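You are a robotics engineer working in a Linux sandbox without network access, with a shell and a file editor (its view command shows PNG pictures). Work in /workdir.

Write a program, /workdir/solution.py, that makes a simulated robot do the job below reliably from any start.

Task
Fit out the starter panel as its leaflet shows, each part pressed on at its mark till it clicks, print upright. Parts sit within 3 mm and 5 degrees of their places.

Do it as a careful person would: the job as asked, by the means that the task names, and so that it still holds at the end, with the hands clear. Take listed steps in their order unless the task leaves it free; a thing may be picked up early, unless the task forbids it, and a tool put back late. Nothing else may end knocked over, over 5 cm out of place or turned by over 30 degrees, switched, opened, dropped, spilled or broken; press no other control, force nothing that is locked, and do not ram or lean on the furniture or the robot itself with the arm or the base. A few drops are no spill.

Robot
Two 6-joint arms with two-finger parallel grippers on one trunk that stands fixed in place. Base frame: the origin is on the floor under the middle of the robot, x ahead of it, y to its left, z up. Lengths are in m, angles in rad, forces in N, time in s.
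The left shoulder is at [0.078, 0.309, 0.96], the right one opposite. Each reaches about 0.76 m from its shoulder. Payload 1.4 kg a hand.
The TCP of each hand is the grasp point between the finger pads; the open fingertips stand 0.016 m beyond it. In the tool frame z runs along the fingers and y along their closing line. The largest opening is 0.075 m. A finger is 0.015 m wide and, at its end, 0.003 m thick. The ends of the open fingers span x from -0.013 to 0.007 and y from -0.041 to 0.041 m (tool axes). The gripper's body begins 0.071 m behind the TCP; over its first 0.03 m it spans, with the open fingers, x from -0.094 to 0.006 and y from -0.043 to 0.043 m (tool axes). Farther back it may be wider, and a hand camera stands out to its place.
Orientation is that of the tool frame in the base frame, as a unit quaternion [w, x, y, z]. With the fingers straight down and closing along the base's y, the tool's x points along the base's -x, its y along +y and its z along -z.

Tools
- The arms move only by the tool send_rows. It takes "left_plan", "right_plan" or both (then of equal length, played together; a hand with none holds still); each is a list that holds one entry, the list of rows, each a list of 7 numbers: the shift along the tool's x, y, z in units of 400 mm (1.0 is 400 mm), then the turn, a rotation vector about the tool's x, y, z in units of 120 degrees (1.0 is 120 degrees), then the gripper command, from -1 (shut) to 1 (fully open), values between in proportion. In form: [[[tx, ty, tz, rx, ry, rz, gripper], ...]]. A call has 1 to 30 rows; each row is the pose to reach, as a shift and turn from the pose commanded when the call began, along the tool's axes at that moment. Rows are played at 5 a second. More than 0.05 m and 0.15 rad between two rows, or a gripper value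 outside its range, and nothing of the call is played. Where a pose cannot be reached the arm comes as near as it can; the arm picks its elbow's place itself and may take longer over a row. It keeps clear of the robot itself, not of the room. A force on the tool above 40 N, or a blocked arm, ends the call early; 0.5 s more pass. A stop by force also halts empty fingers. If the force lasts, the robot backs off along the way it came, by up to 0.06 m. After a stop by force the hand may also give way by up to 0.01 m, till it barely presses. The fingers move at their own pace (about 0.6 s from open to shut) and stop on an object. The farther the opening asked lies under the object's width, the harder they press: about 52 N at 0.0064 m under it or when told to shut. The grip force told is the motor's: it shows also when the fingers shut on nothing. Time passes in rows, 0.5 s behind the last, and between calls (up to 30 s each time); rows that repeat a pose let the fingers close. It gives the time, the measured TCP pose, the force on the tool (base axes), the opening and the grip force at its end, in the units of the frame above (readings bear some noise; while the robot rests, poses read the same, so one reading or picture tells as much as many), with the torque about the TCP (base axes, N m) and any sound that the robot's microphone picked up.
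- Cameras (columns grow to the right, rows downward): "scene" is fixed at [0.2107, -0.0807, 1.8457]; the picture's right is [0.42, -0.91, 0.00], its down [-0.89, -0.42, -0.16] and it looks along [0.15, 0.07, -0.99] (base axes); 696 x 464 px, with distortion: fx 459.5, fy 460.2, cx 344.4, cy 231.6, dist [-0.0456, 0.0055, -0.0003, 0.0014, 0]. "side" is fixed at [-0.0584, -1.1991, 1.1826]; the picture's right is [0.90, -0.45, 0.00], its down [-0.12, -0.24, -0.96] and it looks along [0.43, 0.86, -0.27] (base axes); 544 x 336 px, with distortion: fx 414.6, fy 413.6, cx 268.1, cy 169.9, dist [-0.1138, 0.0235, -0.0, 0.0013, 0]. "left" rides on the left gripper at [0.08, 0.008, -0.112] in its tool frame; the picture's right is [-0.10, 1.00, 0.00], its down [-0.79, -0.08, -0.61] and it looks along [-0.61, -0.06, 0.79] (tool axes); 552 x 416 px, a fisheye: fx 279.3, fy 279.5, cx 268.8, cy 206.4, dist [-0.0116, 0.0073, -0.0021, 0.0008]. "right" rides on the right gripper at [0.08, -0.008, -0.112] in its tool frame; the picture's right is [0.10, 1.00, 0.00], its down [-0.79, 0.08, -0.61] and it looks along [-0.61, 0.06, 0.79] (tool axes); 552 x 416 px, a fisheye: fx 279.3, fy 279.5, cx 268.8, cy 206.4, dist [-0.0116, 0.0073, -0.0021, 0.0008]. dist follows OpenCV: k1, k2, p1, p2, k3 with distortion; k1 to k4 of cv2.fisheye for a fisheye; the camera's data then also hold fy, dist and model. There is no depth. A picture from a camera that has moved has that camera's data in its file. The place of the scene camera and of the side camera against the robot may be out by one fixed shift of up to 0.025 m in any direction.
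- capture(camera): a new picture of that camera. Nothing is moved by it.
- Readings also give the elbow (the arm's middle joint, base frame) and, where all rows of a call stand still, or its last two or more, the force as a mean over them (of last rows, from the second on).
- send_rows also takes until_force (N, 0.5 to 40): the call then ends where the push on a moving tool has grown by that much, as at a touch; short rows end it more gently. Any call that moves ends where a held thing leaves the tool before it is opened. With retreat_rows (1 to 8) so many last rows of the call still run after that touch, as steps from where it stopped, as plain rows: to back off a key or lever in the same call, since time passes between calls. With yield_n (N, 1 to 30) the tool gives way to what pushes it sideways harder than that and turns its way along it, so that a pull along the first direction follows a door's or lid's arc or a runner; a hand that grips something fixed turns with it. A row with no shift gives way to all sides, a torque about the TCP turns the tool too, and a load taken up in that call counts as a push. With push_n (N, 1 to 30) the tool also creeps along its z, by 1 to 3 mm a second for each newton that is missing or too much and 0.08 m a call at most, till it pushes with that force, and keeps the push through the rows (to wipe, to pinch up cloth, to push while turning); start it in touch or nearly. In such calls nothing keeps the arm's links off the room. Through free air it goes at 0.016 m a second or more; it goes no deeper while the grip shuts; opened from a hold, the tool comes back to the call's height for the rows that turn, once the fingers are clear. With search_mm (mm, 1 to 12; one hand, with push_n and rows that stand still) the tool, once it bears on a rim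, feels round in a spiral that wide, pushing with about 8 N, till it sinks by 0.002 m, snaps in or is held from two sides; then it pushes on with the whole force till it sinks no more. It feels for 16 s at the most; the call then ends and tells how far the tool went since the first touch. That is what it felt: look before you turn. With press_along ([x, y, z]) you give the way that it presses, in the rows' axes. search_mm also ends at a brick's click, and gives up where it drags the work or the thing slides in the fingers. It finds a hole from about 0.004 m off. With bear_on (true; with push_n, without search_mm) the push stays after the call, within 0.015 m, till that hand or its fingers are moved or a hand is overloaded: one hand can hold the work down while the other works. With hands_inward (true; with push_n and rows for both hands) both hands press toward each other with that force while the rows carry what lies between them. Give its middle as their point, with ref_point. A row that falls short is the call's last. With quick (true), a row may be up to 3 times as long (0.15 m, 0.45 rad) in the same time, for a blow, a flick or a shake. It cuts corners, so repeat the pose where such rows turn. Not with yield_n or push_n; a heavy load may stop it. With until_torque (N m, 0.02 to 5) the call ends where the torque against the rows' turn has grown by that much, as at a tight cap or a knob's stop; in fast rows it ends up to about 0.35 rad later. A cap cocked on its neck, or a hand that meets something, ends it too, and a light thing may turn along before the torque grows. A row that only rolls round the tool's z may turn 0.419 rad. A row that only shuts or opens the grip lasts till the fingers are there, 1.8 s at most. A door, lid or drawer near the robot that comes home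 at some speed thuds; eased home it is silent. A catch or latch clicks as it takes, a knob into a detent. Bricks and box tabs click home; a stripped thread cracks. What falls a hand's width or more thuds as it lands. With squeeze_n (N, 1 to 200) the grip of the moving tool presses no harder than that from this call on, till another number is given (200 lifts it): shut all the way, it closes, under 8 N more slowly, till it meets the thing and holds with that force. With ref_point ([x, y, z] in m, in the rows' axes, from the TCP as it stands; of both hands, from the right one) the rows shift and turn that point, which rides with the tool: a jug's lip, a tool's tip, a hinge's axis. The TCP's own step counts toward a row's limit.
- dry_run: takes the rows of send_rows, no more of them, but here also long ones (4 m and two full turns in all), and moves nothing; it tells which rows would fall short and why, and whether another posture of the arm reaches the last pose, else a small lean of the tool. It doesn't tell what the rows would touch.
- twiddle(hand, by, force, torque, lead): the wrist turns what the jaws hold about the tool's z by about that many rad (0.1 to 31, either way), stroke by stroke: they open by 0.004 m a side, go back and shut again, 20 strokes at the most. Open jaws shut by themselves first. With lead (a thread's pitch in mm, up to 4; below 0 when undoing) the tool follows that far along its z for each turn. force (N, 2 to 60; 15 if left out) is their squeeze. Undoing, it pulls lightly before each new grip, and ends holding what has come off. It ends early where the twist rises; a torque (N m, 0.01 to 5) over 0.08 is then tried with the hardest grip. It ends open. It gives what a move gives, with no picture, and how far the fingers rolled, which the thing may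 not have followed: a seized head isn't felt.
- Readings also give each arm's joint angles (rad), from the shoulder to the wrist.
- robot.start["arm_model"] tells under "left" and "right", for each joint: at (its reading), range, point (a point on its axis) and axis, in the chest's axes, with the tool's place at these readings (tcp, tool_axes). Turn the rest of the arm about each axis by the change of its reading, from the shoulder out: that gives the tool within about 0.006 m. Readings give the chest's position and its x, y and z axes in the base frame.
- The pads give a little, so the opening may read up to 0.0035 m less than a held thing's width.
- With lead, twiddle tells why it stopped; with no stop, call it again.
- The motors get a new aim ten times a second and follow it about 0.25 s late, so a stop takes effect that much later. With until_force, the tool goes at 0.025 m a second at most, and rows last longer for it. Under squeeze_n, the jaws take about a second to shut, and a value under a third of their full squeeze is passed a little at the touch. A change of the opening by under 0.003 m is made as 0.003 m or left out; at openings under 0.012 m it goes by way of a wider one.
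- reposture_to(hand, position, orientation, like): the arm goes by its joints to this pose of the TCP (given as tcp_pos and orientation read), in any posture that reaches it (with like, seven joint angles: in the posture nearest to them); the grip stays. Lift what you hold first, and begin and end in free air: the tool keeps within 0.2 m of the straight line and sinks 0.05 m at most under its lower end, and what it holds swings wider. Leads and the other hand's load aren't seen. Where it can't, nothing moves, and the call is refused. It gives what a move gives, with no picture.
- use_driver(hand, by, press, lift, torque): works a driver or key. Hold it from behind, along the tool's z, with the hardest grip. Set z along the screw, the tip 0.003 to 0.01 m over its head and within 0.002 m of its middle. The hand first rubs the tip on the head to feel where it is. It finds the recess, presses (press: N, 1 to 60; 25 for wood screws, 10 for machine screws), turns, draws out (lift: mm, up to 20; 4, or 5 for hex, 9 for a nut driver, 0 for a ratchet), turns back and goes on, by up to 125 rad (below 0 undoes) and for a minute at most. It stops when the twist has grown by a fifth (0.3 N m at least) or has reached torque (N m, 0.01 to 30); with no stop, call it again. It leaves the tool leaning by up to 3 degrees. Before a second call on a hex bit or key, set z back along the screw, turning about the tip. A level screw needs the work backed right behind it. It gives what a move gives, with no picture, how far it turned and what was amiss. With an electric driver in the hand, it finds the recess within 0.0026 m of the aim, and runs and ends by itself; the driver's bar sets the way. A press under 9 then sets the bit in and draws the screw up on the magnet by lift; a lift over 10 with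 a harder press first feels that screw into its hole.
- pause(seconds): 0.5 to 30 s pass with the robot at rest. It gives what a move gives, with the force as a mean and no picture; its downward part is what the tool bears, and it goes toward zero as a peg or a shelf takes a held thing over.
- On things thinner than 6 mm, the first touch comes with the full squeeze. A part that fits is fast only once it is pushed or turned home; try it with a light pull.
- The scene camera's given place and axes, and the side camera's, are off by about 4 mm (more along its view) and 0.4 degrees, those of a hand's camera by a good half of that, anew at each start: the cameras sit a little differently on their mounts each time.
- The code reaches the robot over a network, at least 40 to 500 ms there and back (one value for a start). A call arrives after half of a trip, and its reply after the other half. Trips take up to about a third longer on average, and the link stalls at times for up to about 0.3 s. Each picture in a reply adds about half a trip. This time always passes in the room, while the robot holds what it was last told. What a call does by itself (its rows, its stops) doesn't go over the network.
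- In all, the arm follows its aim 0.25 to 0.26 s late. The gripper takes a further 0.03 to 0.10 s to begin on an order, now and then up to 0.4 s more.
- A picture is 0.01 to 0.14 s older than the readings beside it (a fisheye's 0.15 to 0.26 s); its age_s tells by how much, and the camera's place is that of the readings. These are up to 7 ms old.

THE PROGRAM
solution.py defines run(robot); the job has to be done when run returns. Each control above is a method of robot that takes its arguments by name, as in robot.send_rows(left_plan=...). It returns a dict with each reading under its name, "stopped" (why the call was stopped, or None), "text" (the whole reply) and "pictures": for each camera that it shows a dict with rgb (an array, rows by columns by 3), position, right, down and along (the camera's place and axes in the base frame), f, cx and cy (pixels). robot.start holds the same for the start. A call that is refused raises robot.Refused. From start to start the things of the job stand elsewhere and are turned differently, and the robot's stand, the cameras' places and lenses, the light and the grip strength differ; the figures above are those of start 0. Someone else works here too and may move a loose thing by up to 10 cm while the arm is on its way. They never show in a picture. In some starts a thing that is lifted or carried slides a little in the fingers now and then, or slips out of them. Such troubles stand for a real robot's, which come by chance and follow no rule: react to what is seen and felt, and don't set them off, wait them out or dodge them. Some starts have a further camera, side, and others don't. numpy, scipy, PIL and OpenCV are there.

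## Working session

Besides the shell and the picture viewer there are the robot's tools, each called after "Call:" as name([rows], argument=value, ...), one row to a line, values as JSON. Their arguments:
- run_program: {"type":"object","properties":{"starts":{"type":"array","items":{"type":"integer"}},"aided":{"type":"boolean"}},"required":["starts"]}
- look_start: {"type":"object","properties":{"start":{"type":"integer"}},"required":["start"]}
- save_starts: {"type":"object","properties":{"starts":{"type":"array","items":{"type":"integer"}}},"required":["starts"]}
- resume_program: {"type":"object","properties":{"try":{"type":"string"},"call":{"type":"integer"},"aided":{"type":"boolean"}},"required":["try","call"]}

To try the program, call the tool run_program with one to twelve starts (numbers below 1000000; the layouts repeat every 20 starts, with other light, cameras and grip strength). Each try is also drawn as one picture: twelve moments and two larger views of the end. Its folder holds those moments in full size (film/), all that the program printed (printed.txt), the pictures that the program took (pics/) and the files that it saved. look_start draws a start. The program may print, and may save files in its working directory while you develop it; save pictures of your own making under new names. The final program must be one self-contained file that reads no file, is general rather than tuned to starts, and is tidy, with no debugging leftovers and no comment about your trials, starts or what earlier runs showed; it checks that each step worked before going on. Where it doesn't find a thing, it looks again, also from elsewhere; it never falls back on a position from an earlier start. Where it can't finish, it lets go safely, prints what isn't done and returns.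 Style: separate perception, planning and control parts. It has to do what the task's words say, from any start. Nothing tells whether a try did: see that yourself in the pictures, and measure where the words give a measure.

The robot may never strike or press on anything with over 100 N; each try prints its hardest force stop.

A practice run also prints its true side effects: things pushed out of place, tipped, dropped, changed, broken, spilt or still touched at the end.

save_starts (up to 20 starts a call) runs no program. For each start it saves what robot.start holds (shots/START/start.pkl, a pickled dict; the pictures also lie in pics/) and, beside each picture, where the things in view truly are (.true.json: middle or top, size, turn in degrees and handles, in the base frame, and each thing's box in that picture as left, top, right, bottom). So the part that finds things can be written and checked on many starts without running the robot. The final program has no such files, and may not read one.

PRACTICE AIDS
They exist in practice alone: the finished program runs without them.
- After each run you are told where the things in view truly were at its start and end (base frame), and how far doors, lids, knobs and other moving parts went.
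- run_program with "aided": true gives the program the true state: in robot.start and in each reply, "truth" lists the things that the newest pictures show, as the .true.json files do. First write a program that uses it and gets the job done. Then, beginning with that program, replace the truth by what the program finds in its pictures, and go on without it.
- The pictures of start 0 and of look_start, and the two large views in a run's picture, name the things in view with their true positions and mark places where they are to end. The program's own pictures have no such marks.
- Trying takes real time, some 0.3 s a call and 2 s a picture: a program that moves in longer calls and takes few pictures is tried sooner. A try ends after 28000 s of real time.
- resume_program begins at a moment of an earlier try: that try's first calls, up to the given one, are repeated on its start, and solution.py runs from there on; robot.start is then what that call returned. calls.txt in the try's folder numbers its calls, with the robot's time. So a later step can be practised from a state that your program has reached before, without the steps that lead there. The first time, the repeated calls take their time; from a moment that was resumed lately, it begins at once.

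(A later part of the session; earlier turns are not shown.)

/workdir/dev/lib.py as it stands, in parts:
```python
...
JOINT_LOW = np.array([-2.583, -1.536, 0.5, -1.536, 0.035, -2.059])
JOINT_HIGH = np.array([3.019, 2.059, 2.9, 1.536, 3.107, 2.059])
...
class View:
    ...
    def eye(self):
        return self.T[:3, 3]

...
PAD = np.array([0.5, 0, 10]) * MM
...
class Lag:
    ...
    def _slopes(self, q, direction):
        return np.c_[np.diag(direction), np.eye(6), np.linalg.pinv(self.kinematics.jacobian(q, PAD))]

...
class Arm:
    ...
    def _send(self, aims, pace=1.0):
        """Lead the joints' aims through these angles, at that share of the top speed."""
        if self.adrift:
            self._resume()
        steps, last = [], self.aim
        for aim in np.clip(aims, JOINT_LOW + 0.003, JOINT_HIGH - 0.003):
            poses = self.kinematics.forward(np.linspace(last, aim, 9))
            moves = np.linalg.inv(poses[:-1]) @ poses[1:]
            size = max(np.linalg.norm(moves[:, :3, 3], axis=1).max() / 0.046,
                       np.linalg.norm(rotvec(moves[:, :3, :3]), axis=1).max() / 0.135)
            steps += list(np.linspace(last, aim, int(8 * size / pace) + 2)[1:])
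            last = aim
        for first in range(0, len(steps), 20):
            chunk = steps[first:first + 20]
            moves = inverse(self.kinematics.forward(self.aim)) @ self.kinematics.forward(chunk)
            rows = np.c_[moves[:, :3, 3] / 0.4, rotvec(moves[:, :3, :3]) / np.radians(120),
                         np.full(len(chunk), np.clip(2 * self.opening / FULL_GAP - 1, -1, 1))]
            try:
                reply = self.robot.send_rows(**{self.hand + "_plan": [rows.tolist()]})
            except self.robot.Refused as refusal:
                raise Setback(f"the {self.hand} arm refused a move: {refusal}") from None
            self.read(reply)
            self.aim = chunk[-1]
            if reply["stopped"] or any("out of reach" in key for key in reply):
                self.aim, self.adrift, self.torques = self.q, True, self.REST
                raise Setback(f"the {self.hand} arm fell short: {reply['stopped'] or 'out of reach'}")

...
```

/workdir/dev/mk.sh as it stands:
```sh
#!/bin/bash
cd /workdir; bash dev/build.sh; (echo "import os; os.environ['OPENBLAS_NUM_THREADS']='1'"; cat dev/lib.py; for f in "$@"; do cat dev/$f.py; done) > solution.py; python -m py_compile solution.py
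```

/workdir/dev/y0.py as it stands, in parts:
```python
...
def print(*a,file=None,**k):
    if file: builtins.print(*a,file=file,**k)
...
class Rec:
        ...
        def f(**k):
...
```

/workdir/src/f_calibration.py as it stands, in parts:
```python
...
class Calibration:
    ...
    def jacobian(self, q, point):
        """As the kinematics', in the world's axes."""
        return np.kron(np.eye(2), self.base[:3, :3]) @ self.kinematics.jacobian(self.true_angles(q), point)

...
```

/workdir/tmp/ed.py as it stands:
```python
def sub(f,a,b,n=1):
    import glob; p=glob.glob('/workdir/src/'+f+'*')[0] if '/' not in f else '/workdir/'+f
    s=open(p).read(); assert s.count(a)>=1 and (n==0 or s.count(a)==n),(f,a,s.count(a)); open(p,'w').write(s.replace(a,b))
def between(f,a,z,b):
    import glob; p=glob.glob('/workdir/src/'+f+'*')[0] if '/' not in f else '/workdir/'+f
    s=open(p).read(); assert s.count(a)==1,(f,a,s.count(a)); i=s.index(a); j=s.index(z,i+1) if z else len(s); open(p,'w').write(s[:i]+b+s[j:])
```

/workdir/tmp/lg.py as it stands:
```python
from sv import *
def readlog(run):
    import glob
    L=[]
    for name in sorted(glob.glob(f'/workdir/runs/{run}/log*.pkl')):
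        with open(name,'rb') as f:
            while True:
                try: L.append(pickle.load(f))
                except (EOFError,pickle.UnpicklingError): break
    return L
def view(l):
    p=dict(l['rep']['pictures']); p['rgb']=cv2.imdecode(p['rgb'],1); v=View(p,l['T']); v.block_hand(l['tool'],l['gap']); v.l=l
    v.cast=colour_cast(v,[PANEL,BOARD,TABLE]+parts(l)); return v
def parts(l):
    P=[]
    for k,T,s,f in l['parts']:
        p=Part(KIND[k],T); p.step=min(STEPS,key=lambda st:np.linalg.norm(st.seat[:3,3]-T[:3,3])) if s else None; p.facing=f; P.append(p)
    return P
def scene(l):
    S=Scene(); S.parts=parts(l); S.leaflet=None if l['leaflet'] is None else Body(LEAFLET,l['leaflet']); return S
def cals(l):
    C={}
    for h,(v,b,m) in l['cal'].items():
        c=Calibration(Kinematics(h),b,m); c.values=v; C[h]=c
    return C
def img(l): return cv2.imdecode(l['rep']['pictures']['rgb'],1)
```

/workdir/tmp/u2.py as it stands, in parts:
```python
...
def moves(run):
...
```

```bash
cd /workdir/tmp && cat > x8.py <<'E'
from lg import *
np.set_printoptions(precision=3,formatter={'float':lambda x:'%6.3f'%x})
L=readlog(sys.argv[1])
for rng in sys.argv[2:]:
  a,b=map(int,rng.split(','))
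  for l in L[a:b+1]:
    e=l.get('follow') or l.get('nudge')
    if e: print(l['n'],'f' if 'follow' in l else 'n','goal',e[2],'aim-goal',e[3]-e[2],'got-goal',e[4]-e[2])
    elif l['kind']!='capture': print(l['n'],l['kind'][:6],np.delete(l['rep']['right_joint angles'],2),np.delete(l['rep']['left_joint angles'],2))
E
python x8.py 027_start140 339,376; sed -n 40,139p ../src/d_robot.py
```

```text
339 f goal [ 0.289  1.148  0.647  1.200  1.182  1.868] aim-goal [ 0.005  0.024 -0.036  0.015  0.000  0.010] got-goal [ 0.006  0.003 -0.009  0.007  0.001  0.003]
341 f goal [ 0.299  1.182  0.721  1.092  1.184  1.874] aim-goal [ 0.004  0.022 -0.006 -0.009 -0.011  0.010] got-goal [-0.000  0.029 -0.060  0.034  0.001  0.000]
342 n goal [ 0.300  1.211  0.661  1.135  1.184  1.872] aim-goal [ 0.004 -0.004 -0.022  0.015 -0.012 -0.002] got-goal [-0.003 -0.004 -0.037  0.022 -0.003 -0.000]
343 n goal [ 0.297  1.206  0.674  1.124  1.177  1.868] aim-goal [-0.002 -0.004 -0.008 -0.008 -0.024 -0.014] got-goal [-0.000  0.004 -0.056  0.033  0.006 -0.002]
344 n goal [ 0.297  1.211  0.665  1.129  1.177  1.866] aim-goal [-0.002 -0.004 -0.006 -0.010 -0.027 -0.002] got-goal [-0.000  0.000 -0.048  0.025  0.001 -0.000]
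345 n goal [ 0.297  1.211  0.664  1.130  1.179  1.866] aim-goal [-0.002 -0.004 -0.004 -0.013 -0.012 -0.002] got-goal [-0.000  0.003 -0.025  0.008 -0.000 -0.000]
346 n goal [ 0.297  1.214  0.657  1.138  1.178  1.870] aim-goal [-0.002 -0.004 -0.004  0.004 -0.012  0.010] got-goal [ 0.000 -0.004 -0.014  0.017  0.000 -0.004]
348 f goal [ 0.309  1.202  0.702  1.089  1.183  1.884] aim-goal [ 0.004 -0.032 -0.007 -0.009  0.000  0.010] got-goal [-0.002  0.013 -0.025  0.012  0.001  0.001]
349 n goal [ 0.305  1.215  0.678  1.106  1.173  1.879] aim-goal [-0.002 -0.004 -0.021  0.014 -0.025 -0.014] got-goal [-0.000 -0.002  0.008 -0.002  0.003  0.002]
350 n goal [ 0.304  1.214  0.686  1.100  1.171  1.882] aim-goal [-0.002 -0.004 -0.021 -0.008 -0.025 -0.002] got-goal [-0.002  0.000 -0.014  0.014 -0.002  0.000]
351 n goal [ 0.303  1.223  0.672  1.110  1.168  1.878] aim-goal [-0.002  0.023 -0.022 -0.010 -0.012 -0.017] got-goal [ 0.000  0.003 -0.013  0.003  0.001 -0.003]
352 n goal [ 0.303  1.226  0.658  1.119  1.170  1.875] aim-goal [-0.002 -0.004 -0.022  0.020 -0.012 -0.002] got-goal [ 0.000 -0.003  0.002 -0.002  0.000  0.000]
354 n goal [ 0.303  1.236  0.660  1.117  1.170  1.875] aim-goal [-0.002  0.024 -0.022  0.004 -0.012 -0.002] got-goal [-0.000  0.004 -0.012  0.003 -0.002  0.000]
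355 send_r [ 0.298  1.237  0.614  1.159  1.164  1.874] [-0.599  0.052  1.597  1.302  1.569  0.005]
356 send_r [ 0.298  1.239  0.618  1.138  1.169  1.874] [-0.599  0.052  1.597  1.302  1.569  0.005]
357 n goal [ 0.299  1.261  0.617  1.138  1.167  1.875] aim-goal [ 0.004  0.101  0.027  0.109  0.106 -0.007] got-goal [ 0.001  0.015 -0.026  0.022  0.008  0.000]
358 n goal [ 0.300  1.282  0.591  1.160  1.176  1.875] aim-goal [ 0.005  0.138  0.046  0.120  0.173 -0.005] got-goal [ 0.000  0.013 -0.027  0.019  0.003  0.003]
359 n goal [ 0.300  1.301  0.564  1.180  1.178  1.878] aim-goal [ 0.005  0.176  0.065  0.134  0.239 -0.004] got-goal [-0.000  0.009 -0.023  0.016  0.001  0.003]
360 n goal [ 0.300  1.317  0.540  1.195  1.180  1.881] aim-goal [ 0.006  0.219  0.085  0.147  0.306 -0.003] got-goal [-0.000  0.023 -0.032  0.019  0.003  0.004]
361 n goal [ 0.300  1.340  0.508  1.214  1.183  1.885] aim-goal [-0.002  0.002 -0.005  0.011 -0.012 -0.002] got-goal [-0.001 -0.007 -0.052  0.019 -0.018  0.003]
363 f goal [ 0.299  1.349  0.365  1.309  1.165  1.888] aim-goal [-0.003  0.048  0.138  0.040 -0.012 -0.003] got-goal [-0.014  0.004  0.083 -0.055 -0.038 -0.000]
364 n goal [ 0.288  1.353  0.448  1.254  1.126  1.888] aim-goal [-0.002  0.007  0.055  0.016 -0.013 -0.002] got-goal [-0.003 -0.011  0.021 -0.014 -0.008 -0.000]
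365 send_r [ 0.281  1.344  0.487  1.250  1.119  1.888] [-0.599  0.052  1.597  1.302  1.569  0.005]
366 f goal [ 0.299  1.335  0.432  1.256  1.165  1.888] aim-goal [ 0.004 -0.020  0.071  0.028  0.000 -0.002] got-goal [-0.009  0.006  0.025  0.028 -0.009 -0.002]
367 repost [ 0.288  1.342  0.459  1.278  1.157  1.887] [-0.599  0.052  1.597  1.302  1.569  0.005]
368 send_r [ 0.284  1.340  0.459  1.260  1.152  1.888] [-0.599  0.052  1.597  1.302  1.569  0.005]
369 n goal [ 0.287  1.362  0.458  1.260  1.152  1.888] aim-goal [ 0.004  0.098  0.045 -0.023  0.104  0.007] got-goal [-0.005 -0.002 -0.014 -0.005 -0.011 -0.005]
370 n goal [ 0.282  1.366  0.444  1.255  1.140  1.883] aim-goal [ 0.005  0.136  0.059 -0.006  0.183  0.009] got-goal [-0.000  0.006 -0.018  0.009  0.003 -0.013]
371 n goal [ 0.281  1.378  0.426  1.264  1.143  1.870] aim-goal [ 0.005  0.176  0.077  0.009  0.259  0.011] got-goal [-0.000  0.014 -0.029  0.018  0.002 -0.007]
372 n goal [ 0.281  1.399  0.397  1.283  1.145  1.863] aim-goal [ 0.006  0.218  0.106  0.019  0.334  0.013] got-goal [-0.000 -0.004  0.029 -0.014  0.002 -0.002]
373 n goal [ 0.280  1.395  0.426  1.268  1.147  1.861] aim-goal [-0.002  0.010  0.077  0.020 -0.013 -0.002] got-goal [-0.006 -0.041  0.034 -0.018 -0.035 -0.007]
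374 send_r [ 0.258  0.730  1.559  0.702  1.131  1.862] [-0.599  0.052  1.597  1.302  1.567  0.005]
375 f goal [ 0.273  1.369  0.234  1.464  1.113  1.853] aim-goal [-0.003 -0.647  1.339 -0.687 -0.013 -0.005] got-goal [-0.015 -0.640  1.325 -0.758  0.018  0.009]
376 f goal [ 0.277  1.160  0.640  1.202  1.176  1.842] aim-goal [ 0.004  0.024 -0.035  0.015  0.000 -0.014] got-goal [-0.007  0.002 -0.004  0.003 -0.002 -0.004]
        shoulder = self.foot + self.OFFSET * yaw[..., 0]
        elbow = shoulder + self.UPPER_ARM * (yaw @ spin(1, q[1]))[..., 2]
        wrist = elbow + self.FOREARM * (yaw @ spin(1, q[1] + q[2] - self.FOREARM_BEND))[..., 2]
        pitched = yaw @ spin(1, q[1] + q[2] + q[3])
        swing = wrist + self.WRIST * pitched[..., 2]
        R = pitched @ spin(0, self.sign * (q[4] - np.pi / 2)) @ spin(2, self.sign * q[5])
        T = np.zeros(R.shape[:-2] + (4, 4))
        T[..., :3, :3], T[..., :3, 3], T[..., 3, 3] = R, swing + R @ self.TCP, 1
        points = np.stack([self.foot + 0 * shoulder, shoulder, elbow, wrist, swing, swing], -2)
        axes = np.stack([self.sign * yaw[..., 2]] + [yaw[..., 1]] * 3
                        + [self.sign * pitched[..., 0], self.sign * R[..., 2]], -2)
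        return T, points, axes

    def forward(self, q):
        return self.chain(q)[0]

    def backward(self, T):
        """Joint angles for tool poses; they lie outside the joints' ranges where a pose is out of reach."""
        R = T[..., :3, :3]
        x, y, z = np.moveaxis(T[..., :3, 3] - R @ self.TCP - self.foot, -1, 0)
        yaw = np.arctan2(y, x)
        R = spin(2, -yaw) @ R
        pitch = np.arctan2(R[..., 0, 2], R[..., 2, 2]) % (2 * np.pi)
        swing = np.arcsin(np.clip(-R[..., 1, 2], -1, 1))
        roll = np.arctan2(R[..., 1, 0], R[..., 1, 1])
        out, up = np.hypot(x, y) - self.OFFSET - self.WRIST * np.sin(pitch), z - self.WRIST * np.cos(pitch)
        a, b = self.UPPER_ARM, self.FOREARM
        bend = np.arccos(np.clip((out ** 2 + up ** 2 - a ** 2 - b ** 2) / (2 * a * b), -1, 1))
        lean = np.arctan2(out, up) - np.arctan2(b * np.sin(bend), a + b * np.cos(bend))
        elbow = bend + self.FOREARM_BEND
        return np.stack([self.sign * yaw, lean, elbow, pitch - lean - elbow,
                         np.pi / 2 + self.sign * swing, self.sign * roll], -1)

    def jacobian(self, q, point):
        """Velocity of a point (given in the tool frame) and the tool's spin, for each joint."""
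        T, points, axes = self.chain(q)
        lever = (T[..., :3, :3] @ point + T[..., :3, 3])[..., None, :] - points
        return np.swapaxes(np.concatenate([np.cross(axes, lever), axes], -1), -1, -2)

    def refine(self, q, tcp, elbow):
        """The angles near q that put the TCP and the elbow at these places."""
        T, points, axes = self.chain(q)
        slopes = np.r_[self.jacobian(q, np.zeros(3))[:3], np.cross(axes, points[2] - points).T * (np.arange(6) < 2)]
        error = np.r_[tcp - T[:3, 3], elbow - points[2]]
        return q + np.clip(np.linalg.solve(slopes.T @ slopes + 0.02 * np.eye(6), slopes.T @ error), -0.0015, 0.0015)

    def weight_torques(self, q):
        """Roughly the torque (N m) that the arm's own weight puts on each joint."""
        T, points, axes = self.chain(q)
        hand = T[..., :3, :3] @ (-0.044, 0, -0.09) + T[..., :3, 3]
        torques = 0
        for place, weight, joints in ((hand, 10, 6), (points[..., 3, :], 13, 3), (points[..., 2, :], 12, 2)):
            torques = torques - weight * np.cross(axes, place[..., None, :] - points)[..., 2] * (np.arange(6) < joints)
        return torques

    def link_spheres(self, q):
        """Centres and radii of spheres round the wrist and the forearm."""
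        _, points, axes = self.chain(q)
        elbow, wrist, swing = (points[..., k, :] for k in (2, 3, 4))
        centres = [swing - 0.04 * self.sign * axes[..., 4, :], wrist, 0.75 * wrist + 0.25 * elbow, (wrist + elbow) / 2]
        return np.stack(centres, -2), np.array([0.04, 0.045, 0.045, 0.045])


def joint_slack(q):
    """How far (rad) the joints are from the nearest end of their ranges; the roll, which needs less, counts thrice."""
    return (np.minimum(q - JOINT_LOW, JOINT_HIGH - q) * (1, 1, 1, 1, 1, 3)).min(-1)


# A finger in sections, from its tip up: tool z, its span in tool x and its thickness (mm); and its convex hull.
FINGER_SECTIONS = np.array([(16, -5, 6, 3), (-11, -31, 6, 6.4), (-32, -52, 6, 15.5), (-46, -94, 6, 22), (-64, -94, 6, 24)])
FINGER_HULL = np.array([(16, -6, 7, 3), (-46, -94, 7, 20), (-64, -94, 7, 24)])


def finger_section(z):
    return [np.interp(-z, -FINGER_HULL[:, 0], FINGER_HULL[:, k]) for k in (1, 2, 3)]


def finger_corners(side, gap):
    """The corners of each stretch of one finger, in the tool frame."""
    rings = np.array([[(x, side * (gap / MM / 2 + y), z) for x in (back, front) for y in (0, thickness)]
                      for z, back, front, thickness in FINGER_SECTIONS]) * MM
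    return [np.vstack(pair) for pair in zip(rings, rings[1:])]


def hand_spheres():
    """Spheres that fill the shut hand: centres, radii, and the finger (-1, 1, or 0 for none) each moves with."""
    spheres = [(x, y, -74, 13, 0) for x in (-83, -57, -31, -5) for y in (-33, -11, 11, 33)]
    spheres += [(-44, 0, z, 34, 0) for z in (-110, -138, -166)] + [(84, 0, -117, 22, 0), (35, 0, -112, 10, 0)]
    for z in (14.5, 9, 2, -6, -15, -26, -38, -53):
        back, front, thickness = finger_section(z)
        radius = thickness / 2
        count = int(np.ceil((front - back - thickness) / max(7, 1.3 * radius))) + 1
        spheres += [(x, side * radius, z, radius, side)
                    for x in np.linspace(back + 1.4 * radius, front - radius, count) for side in SIDES]
    spheres = np.array(spheres, float)
    return spheres[:, :3] * MM, spheres[:, 3] * MM, spheres[:, 4]


HAND_CENTRES, HAND_RADII, HAND_SIDES = hand_spheres()
FINGER_EDGES = np.array([(x * MM, side, z * MM) for z in range(16, -46, -4) for x in finger_section(z)[:2] for side in SIDES])
```

```bash
cd /workdir/tmp && cat > x9.py <<'E'
from lg import *
import os
np.set_printoptions(precision=3,formatter={'float':lambda x:'%6.3f'%x})
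for r in sorted(os.listdir('../runs')):
    if r[:3]!=sys.argv[1]: continue
    L=readlog(r); out=[]; M=[]
    for l in L:
        if l['kind']=='reposture_to': out.append('R%d'%l['n'])
        e=l.get('follow')
        if e:
            d=e[4]-e[2]; M.append(abs(d).max())
            if abs(d).max()>.02: out.append('%d:j%d=%.0f(e%.2f)'%(l['n'],abs(d).argmax(),1000*d[abs(d).argmax()],e[2][2]))
    print(r,len(M),np.percentile(M,[50,90,97]),' '.join(o for k,o in enumerate(out) if o[0]!='R' or out[k-1][0]!='R' or out[min(k+1,len(out)-1)][0]!='R')[:900])
E
python x9.py 027
```

```text
027_start140 401 [ 0.008  0.018  0.029] R1 R42 50:j5=20(e2.29) 71:j2=-29(e0.60) 73:j3=21(e0.72) R78 81:j2=25(e0.51) 114:j3=-27(e0.62) 115:j2=35(e0.76) R127 136:j3=26(e0.92) R139 R144 146:j2=29(e0.64) R158 R195 251:j2=-29(e0.57) 257:j2=-22(e0.72) 273:j3=33(e0.69) R288 R308 310:j2=22(e0.66) 317:j2=-29(e0.68) 341:j2=-60(e0.72) 348:j2=-25(e0.70) 363:j2=83(e0.37) 366:j3=28(e0.43) R367 375:j2=1325(e0.23) 407:j2=-30(e0.55) R410 411:j2=23(e0.88) R431 R496 507:j2=-28(e0.79) R562 572:j5=-25(e0.84) R582 639:j2=-41(e0.52) 640:j2=-51(e0.72) 674:j2=-24(e0.72) 705:j2=-32(e0.68) 735:j2=28(e0.53) R738 739:j2=-23(e1.29) R775 R868 918:j2=-21(e1.60) R919 956:j1=-30(e1.33) R958 R1162 1322:j2=-46(e0.56) 1326:j2=-26(e0.63) 1349:j4=25(e1.89) 1350:j3=21(e1.89) 1391:j2=-23(e0.65)
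027_start145 368 [ 0.008  0.017  0.029] R1 R6 24:j2=46(e0.61) 30:j2=-29(e1.15) R41 R75 76:j2=20(e0.81) 89:j2=23(e1.32) 118:j5=-26(e1.38) 190:j2=31(e0.58) 245:j2=-23(e0.71) 246:j2=-30(e0.60) 300:j2=44(e0.46) 302:j2=-29(e0.68) 328:j2=-28(e0.72) 335:j2=34(e0.69) R339 368:j3=25(e2.27) R411 R470 472:j2=31(e0.63) R475 484:j2=-48(e1.12) R563 564:j2=-22(e1.35) R679 680:j2=-20(e2.11) R698 758:j2=-65(e0.62) R842 847:j3=42(e2.82) R851 R890 897:j2=23(e1.25) R919 R997 999:j2=42(e0.76) R1029 R1067 1110:j2=-21(e1.10) 1136:j3=-26(e1.11) R1147 1160:j2=-54(e0.82) R1256 1266:j2=29(e1.23)
027_start150 326 [ 0.007  0.016  0.025] R1 R6 7:j2=40(e0.74) 13:j5=25(e2.34) 24:j2=-26(e1.14) 30:j2=-22(e1.17) 36:j3=27(e1.24) R41 42:j2=29(e0.94) 48:j5=-22(e2.52) R76 R120 192:j2=-20(e0.96) R195 196:j2=31(e1.01) 219:j2=20(e1.60) R220 221:j2=-42(e0.73) R262 R283 285:j2=22(e0.65) R322 R405 407:j2=-33(e0.69) R442 R764 794:j2=40(e0.67) R821 986:j2=28(e0.92) R1065 1103:j2=-39(e0.77) 1105:j2=24(e0.88) 1123:j2=20(e0.83)
027_start153 345 [ 0.006  0.012  0.018] R1 R6 13:j5=24(e2.31) 25:j2=-41(e0.59) R42 R414 416:j5=23(e0.85) R466 479:j2=27(e0.72) R494 573:j2=21(e0.72) R611 R802 812:j5=21(e2.13) 884:j4=26(e2.17) R992 R1016 1072:j2=-25(e0.79)
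027_start155 379 [ 0.007  0.017  0.025] R1 R6 24:j2=21(e0.91) 26:j2=22(e1.28) R41 R75 115:j5=26(e1.69) 119:j3=20(e1.70) 127:j3=22(e2.11) R189 R243 254:j2=-21(e0.78) R278 R331 332:j2=24(e0.77) R399 R460 485:j2=28(e0.65) 487:j2=-26(e0.67) 507:j4=-20(e2.66) R537 R622 637:j5=-22(e1.82) R692 R712 749:j2=-23(e0.96) 773:j2=-37(e0.77) R777 R796 826:j5=-23(e0.68) 857:j2=-35(e0.73) 887:j2=-35(e0.71) R891 911:j4=-21(e1.99) 1065:j2=-34(e0.59) 1070:j2=-38(e0.55) 1076:j2=22(e1.14) 1080:j2=-45(e0.82) 1085:j2=-44(e0.65) R1102 1104:j2=24(e0.88) R1134 1162:j2=-38(e0.73) R1182 1191:j2=-26(e0.54) 1227:j2=22(e0.72)
027_start156 393 [ 0.007  0.016  0.025] R1 R6 12:j5=22(e2.36) 33:j2=-25(e0.72) R40 46:j5=-21(e2.16) R74 85:j4=-30(e0.81) R172 184:j2=41(e0.75) 186:j2=21(e0.77) 208:j2=-39(e0.62) R211 223:j2=28(e0.70) 224:j2=22(e0.79) R237 R313 350:j2=23(e0.64) R353 371:j2=-31(e0.61) R375 384:j2=21(e0.79) R448 R478 479:j2=-37(e0.95) R508 575:j2=-32(e0.63) 590:j2=28(e0.66) R598 R623 677:j2=30(e0.89) R681 R761 763:j2=26(e0.73) 765:j2=26(e0.76) 769:j2=-26(e0.62) R801 803:j2=-20(e0.68) R840 R1036 1071:j5=-23(e0.69) R1083 R1226 1266:j2=-21(e0.74)
027_start158 397 [ 0.007  0.015  0.022] R1 R6 31:j2=28(e0.80) R40 41:j2=23(e0.98) 58:j2=24(e1.22) R75 87:j2=-34(e0.58) R103 112:j2=-21(e1.17) 151:j2=-20(e0.92) 154:j2=-22(e0.80) R173 181:j3=22(e0.81) R234 R327 378:j2=-25(e0.95) R381 388:j2=-22(e0.58) 390:j2=-25(e1.04) 401:j2=24(e0.69) R481 R553 559:j2=31(e0.65) 602:j5=23(e1.31) 633:j2=22(e1.19) R656 665:j2=29(e1.07) R688 R1074 1177:j4=-22(e1.88) 1186:j4=28(e2.06)
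027_start160 367 [ 0.007  0.018  0.024] R1 R41 46:j5=-25(e2.72) R76 77:j2=21(e0.57) 119:j2=-21(e0.58) R123 135:j3=21(e0.93) R184 R207 209:j2=23(e0.64) 248:j2=-35(e0.75) R284 R307 342:j2=-46(e0.68) R345 R455 473:j2=20(e0.71) R476 542:j2=-22(e0.54) R578 608:j3=24(e1.60) R609 645:j2=27(e1.41) R647 656:j3=33(e2.69) 664:j1=-20(e1.51) R666 R676 680:j2=-24(e0.78) 682:j2=-23(e0.73) 711:j2=147(e0.39) 744:j2=157(e0.38) 773:j2=-20(e0.58) 774:j2=124(e0.37) 776:j2=-33(e0.65) 799:j2=21(e1.00) R803 1173:j2=-27(e0.92) 1197:j2=31(e0.52) 1199:j2=23(e0.55) 1201:j2=21(e0.65) 1205:j2=23(e0.65) 1247:j2=-22(e0.80)
027_start163 329 [ 0.008  0.018  0.024] R1 R6 32:j2=39(e0.97) 40:j2=-24(e1.60) R41 42:j2=-44(e0.66) 47:j5=-25(e2.23) 50:j5=23(e1.31) 53:j2=20(e1.16) 57:j2=21(e1.11) 67:j2=-52(e0.68) 69:j2=-26(e1.10) 73:j2=34(e1.60) R74 R86 91:j4=34(e1.98) R95 111:j2=-22(e1.53) 195:j2=21(e1.13) 246:j2=-20(e1.40) 305:j2=-27(e1.07) R365 378:j3=-23(e2.02) R426 R594 598:j2=23(e1.59) R721 R891 960:j3=-33(e1.64) 974:j2=-27(e1.60) R975 R983 990:j2=21(e1.50) R1028 1030:j2=21(e1.05)
027_start166 400 [ 0.008  0.019  0.027] R6 24:j2=-23(e1.29) 34:j2=-22(e0.70) R41 42:j2=26(e0.75) 48:j5=23(e2.33) 67:j2=-34(e0.99) 69:j2=-85(e0.66) 71:j2=-38(e1.19) R76 100:j5=-21(e1.38) 157:j2=32(e0.70) 193:j2=51(e0.60) 226:j2=24(e0.80) 253:j3=24(e1.91) 258:j3=21(e1.94) R262 307:j2=57(e0.56) 309:j2=37(e0.73) 367:j3=20(e2.53) R371 R385 417:j5=20(e1.98) R427 R464 475:j2=22(e0.88) 587:j2=-20(e0.72) R590 R682 684:j2=50(e0.78) 696:j2=35(e0.77) 722:j2=22(e1.41) 726:j2=38(e0.72) 728:j2=-26(e1.60) R729 730:j2=23(e1.54) R751 800:j5=20(e1.85) 873:j4=22(e1.60) R874 R1030 1066:j4=22(e1.60) R1067 1070:j2=-22(e0.73) R1088 1092:j2=31(e0.88) R1117 1124:j2=22(e1.19) R1136 1170:j2=21(e0.80) 1198:j2=25(e0.61) 1218:j2=-35(e0.62) 1240:j2=-22(e0.62) 1281:j2=21(e0.61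) 1303:j2=26(e0.62) 1332:j2=-26(e0.63) R1422
027_start175 393 [ 0.008  0.019  0.028] R1 R6 11:j5=-23(e2.67) 23:j2=-22(e1.10) 29:j2=21(e1.33) 31:j2=23(e1.00) 35:j2=25(e0.94) R40 65:j2=36(e0.89) 71:j5=21(e2.07) R74 75:j2=33(e0.80) 120:j5=22(e1.67) 140:j2=-22(e1.01) 148:j2=-28(e1.00) 196:j2=-33(e0.87) R200 R269 279:j2=-24(e0.72) 283:j2=-21(e0.75) R296 297:j2=28(e0.78) 301:j2=21(e0.89) 304:j2=-26(e0.80) 328:j4=-27(e1.07) R367 376:j3=-21(e0.63) 403:j2=-35(e0.53) 406:j2=21(e0.69) R423 436:j1=36(e0.62) 443:j2=-37(e0.56) R447 456:j2=-56(e0.62) 481:j2=25(e0.51) 484:j4=-21(e2.65) R511 R607 665:j2=-28(e0.57) R673 695:j2=21(e1.60) R696 728:j3=23(e0.81) R748 R758 769:j2=-23(e0.75) R772 807:j2=37(e0.67) R833 992:j2=23(e0.60) R1027 1245:j2=-27(e1.07) R1295 1306:j4=20(e1.73) 1323:j2=-43(e0.71) R1353 1365:j2=-74(e0.55) 1391:j2=27(e0.59)
027_start176 394 [ 0.006  0.017  0.024] R1 R6 7:j2=-32(e0.67) 13:j5=22(e2.36) R41 R76 88:j4=-22(e0.97) R102 R132 139:j2=-26(e0.83) R152 158:j2=25(e0.94) 165:j2=31(e0.81) 169:j2=25(e0.81) 189:j2=-20(e0.70) R192 202:j2=43(e0.84) R215 R255 267:j2=-25(e0.77) R280 311:j2=-32(e0.71) R335 R569 604:j2=-23(e0.64) 620:j2=-34(e0.68) R628 R798 808:j5=-24(e0.59) R837 R878 909:j2=-23(e0.65) 965:j2=21(e0.86) R990 R1128 1219:j2=23(e0.88) 1231:j4=26(e2.09) 1259:j2=28(e0.88) 1261:j2=21(e0.92) R1282 1294:j2=-31(e0.68)
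```

```bash
cd /workdir/tmp && grep -n -B3 -A3 "#71[23] \|#74[56] " ../runs/027_start160/out.txt | cut -c1-160 | head -30; cat > x3.py <<'E'
from ed import *
sub('k_','''        return np.c_[np.diag(direction), np.eye(6), np.linalg.pinv(self.kinematics.jacobian(q, PAD))]''','''        jacobian = self.kinematics.jacobian(within_ranges(q), PAD)
        return np.c_[np.diag(direction), np.eye(6), np.linalg.pinv(jacobian)]''')
sub('k_','''for aim in np.clip(aims, JOINT_LOW + 0.003, JOINT_HIGH - 0.003):''','''for aim in map(within_ranges, aims):''')
sub('d_','''# A finger in sections''','''def within_ranges(q):
    """Angles that the joints can take; an elbow that is too straight is bent so that the hand hardly moves."""
    q = q + max(JOINT_LOW[2] + 0.003 - q[2], 0) * np.array([0, -0.5, 1, -0.5, 0, 0])
    return np.clip(q, JOINT_LOW + 0.003, JOINT_HIGH - 0.003)


# A finger in sections''')
E
python x3.py; cd ..; python dev/final.py; bash dev/mk.sh y0; sed -n '/def joints/,/def /p' src/f_calibration.py
```

```text
282-f2.9 2.8 3.3 1.9 1.8    gap 49.0 of 49.8
283-f1.8     #709 m0.75 e1.9      load ['0.73', '0.73', '0.74'] [ 0.3 -0.2  0.2 -5.2 -4.  -0.9]
284-   then True 6.1 [ 12.9 -72.    0.4] z [ 0.1 -0.  -1. ]
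285:f41.3     #712 m0.54 e2.2      load ['0.74', '0.74', '0.75'] [ 0.  -0.  -0.1 -2.6  0.7  3.8]
286-   goal [-0.3  0.   0.   0.   0.   0. ] leeway 0.4
287-f0.3 0.4     #714 m0.71 e1.6   at [-0.8  0.2 -2.5 -5.8  5.3  8. ] 2.7
288-2.1 1.2 1.9 1.6 1.2 1.8 1.2     #721 m0.79 e0.6   at [ 1.   0.  -0.6 -4.6  6.5  0.2] 1.2
--
295-   F31 [ 4.2  0.   0.3 -7.5 -3.9 -4.7]
296-    #742 m0.80 e2.2   stuck [ 1.9  1.7  4.3 -6.7  0.4  0.8] bias 0.0
297-f1.8    pull 15 rose 14.8
298:f37.9     #745 m0.71 e3.1      load ['0.68', '0.70', '0.72'] [ 0.   0.2 -0.  -0.3  0.8  3.5]
299-   goal [-0.3  0.   0.   0.   0.   0. ] leeway 0.4
300-f1.9 1.9     #747 m0.73 e0.9   at [-2.1  0.7 -1.4 -4.7  9.9 -4.5] 2.7
301-2.1 1.6 0.7 0.6     #751 m0.81 e0.8   at [  1.9   0.3   2.1 -13.6   0.3   0.2] 1.3
unused ['_', 'run']
undefined set()
2440 lines; longest 141 ; >120: 41
    def joints(self, T):
        """The readings at which the tool has these poses in the world."""
        q = self.kinematics.backward(inverse(self.base) @ T)
        return 2 * q - self.true_angles(q)

    def _sensitivity(self, q, drift):
```

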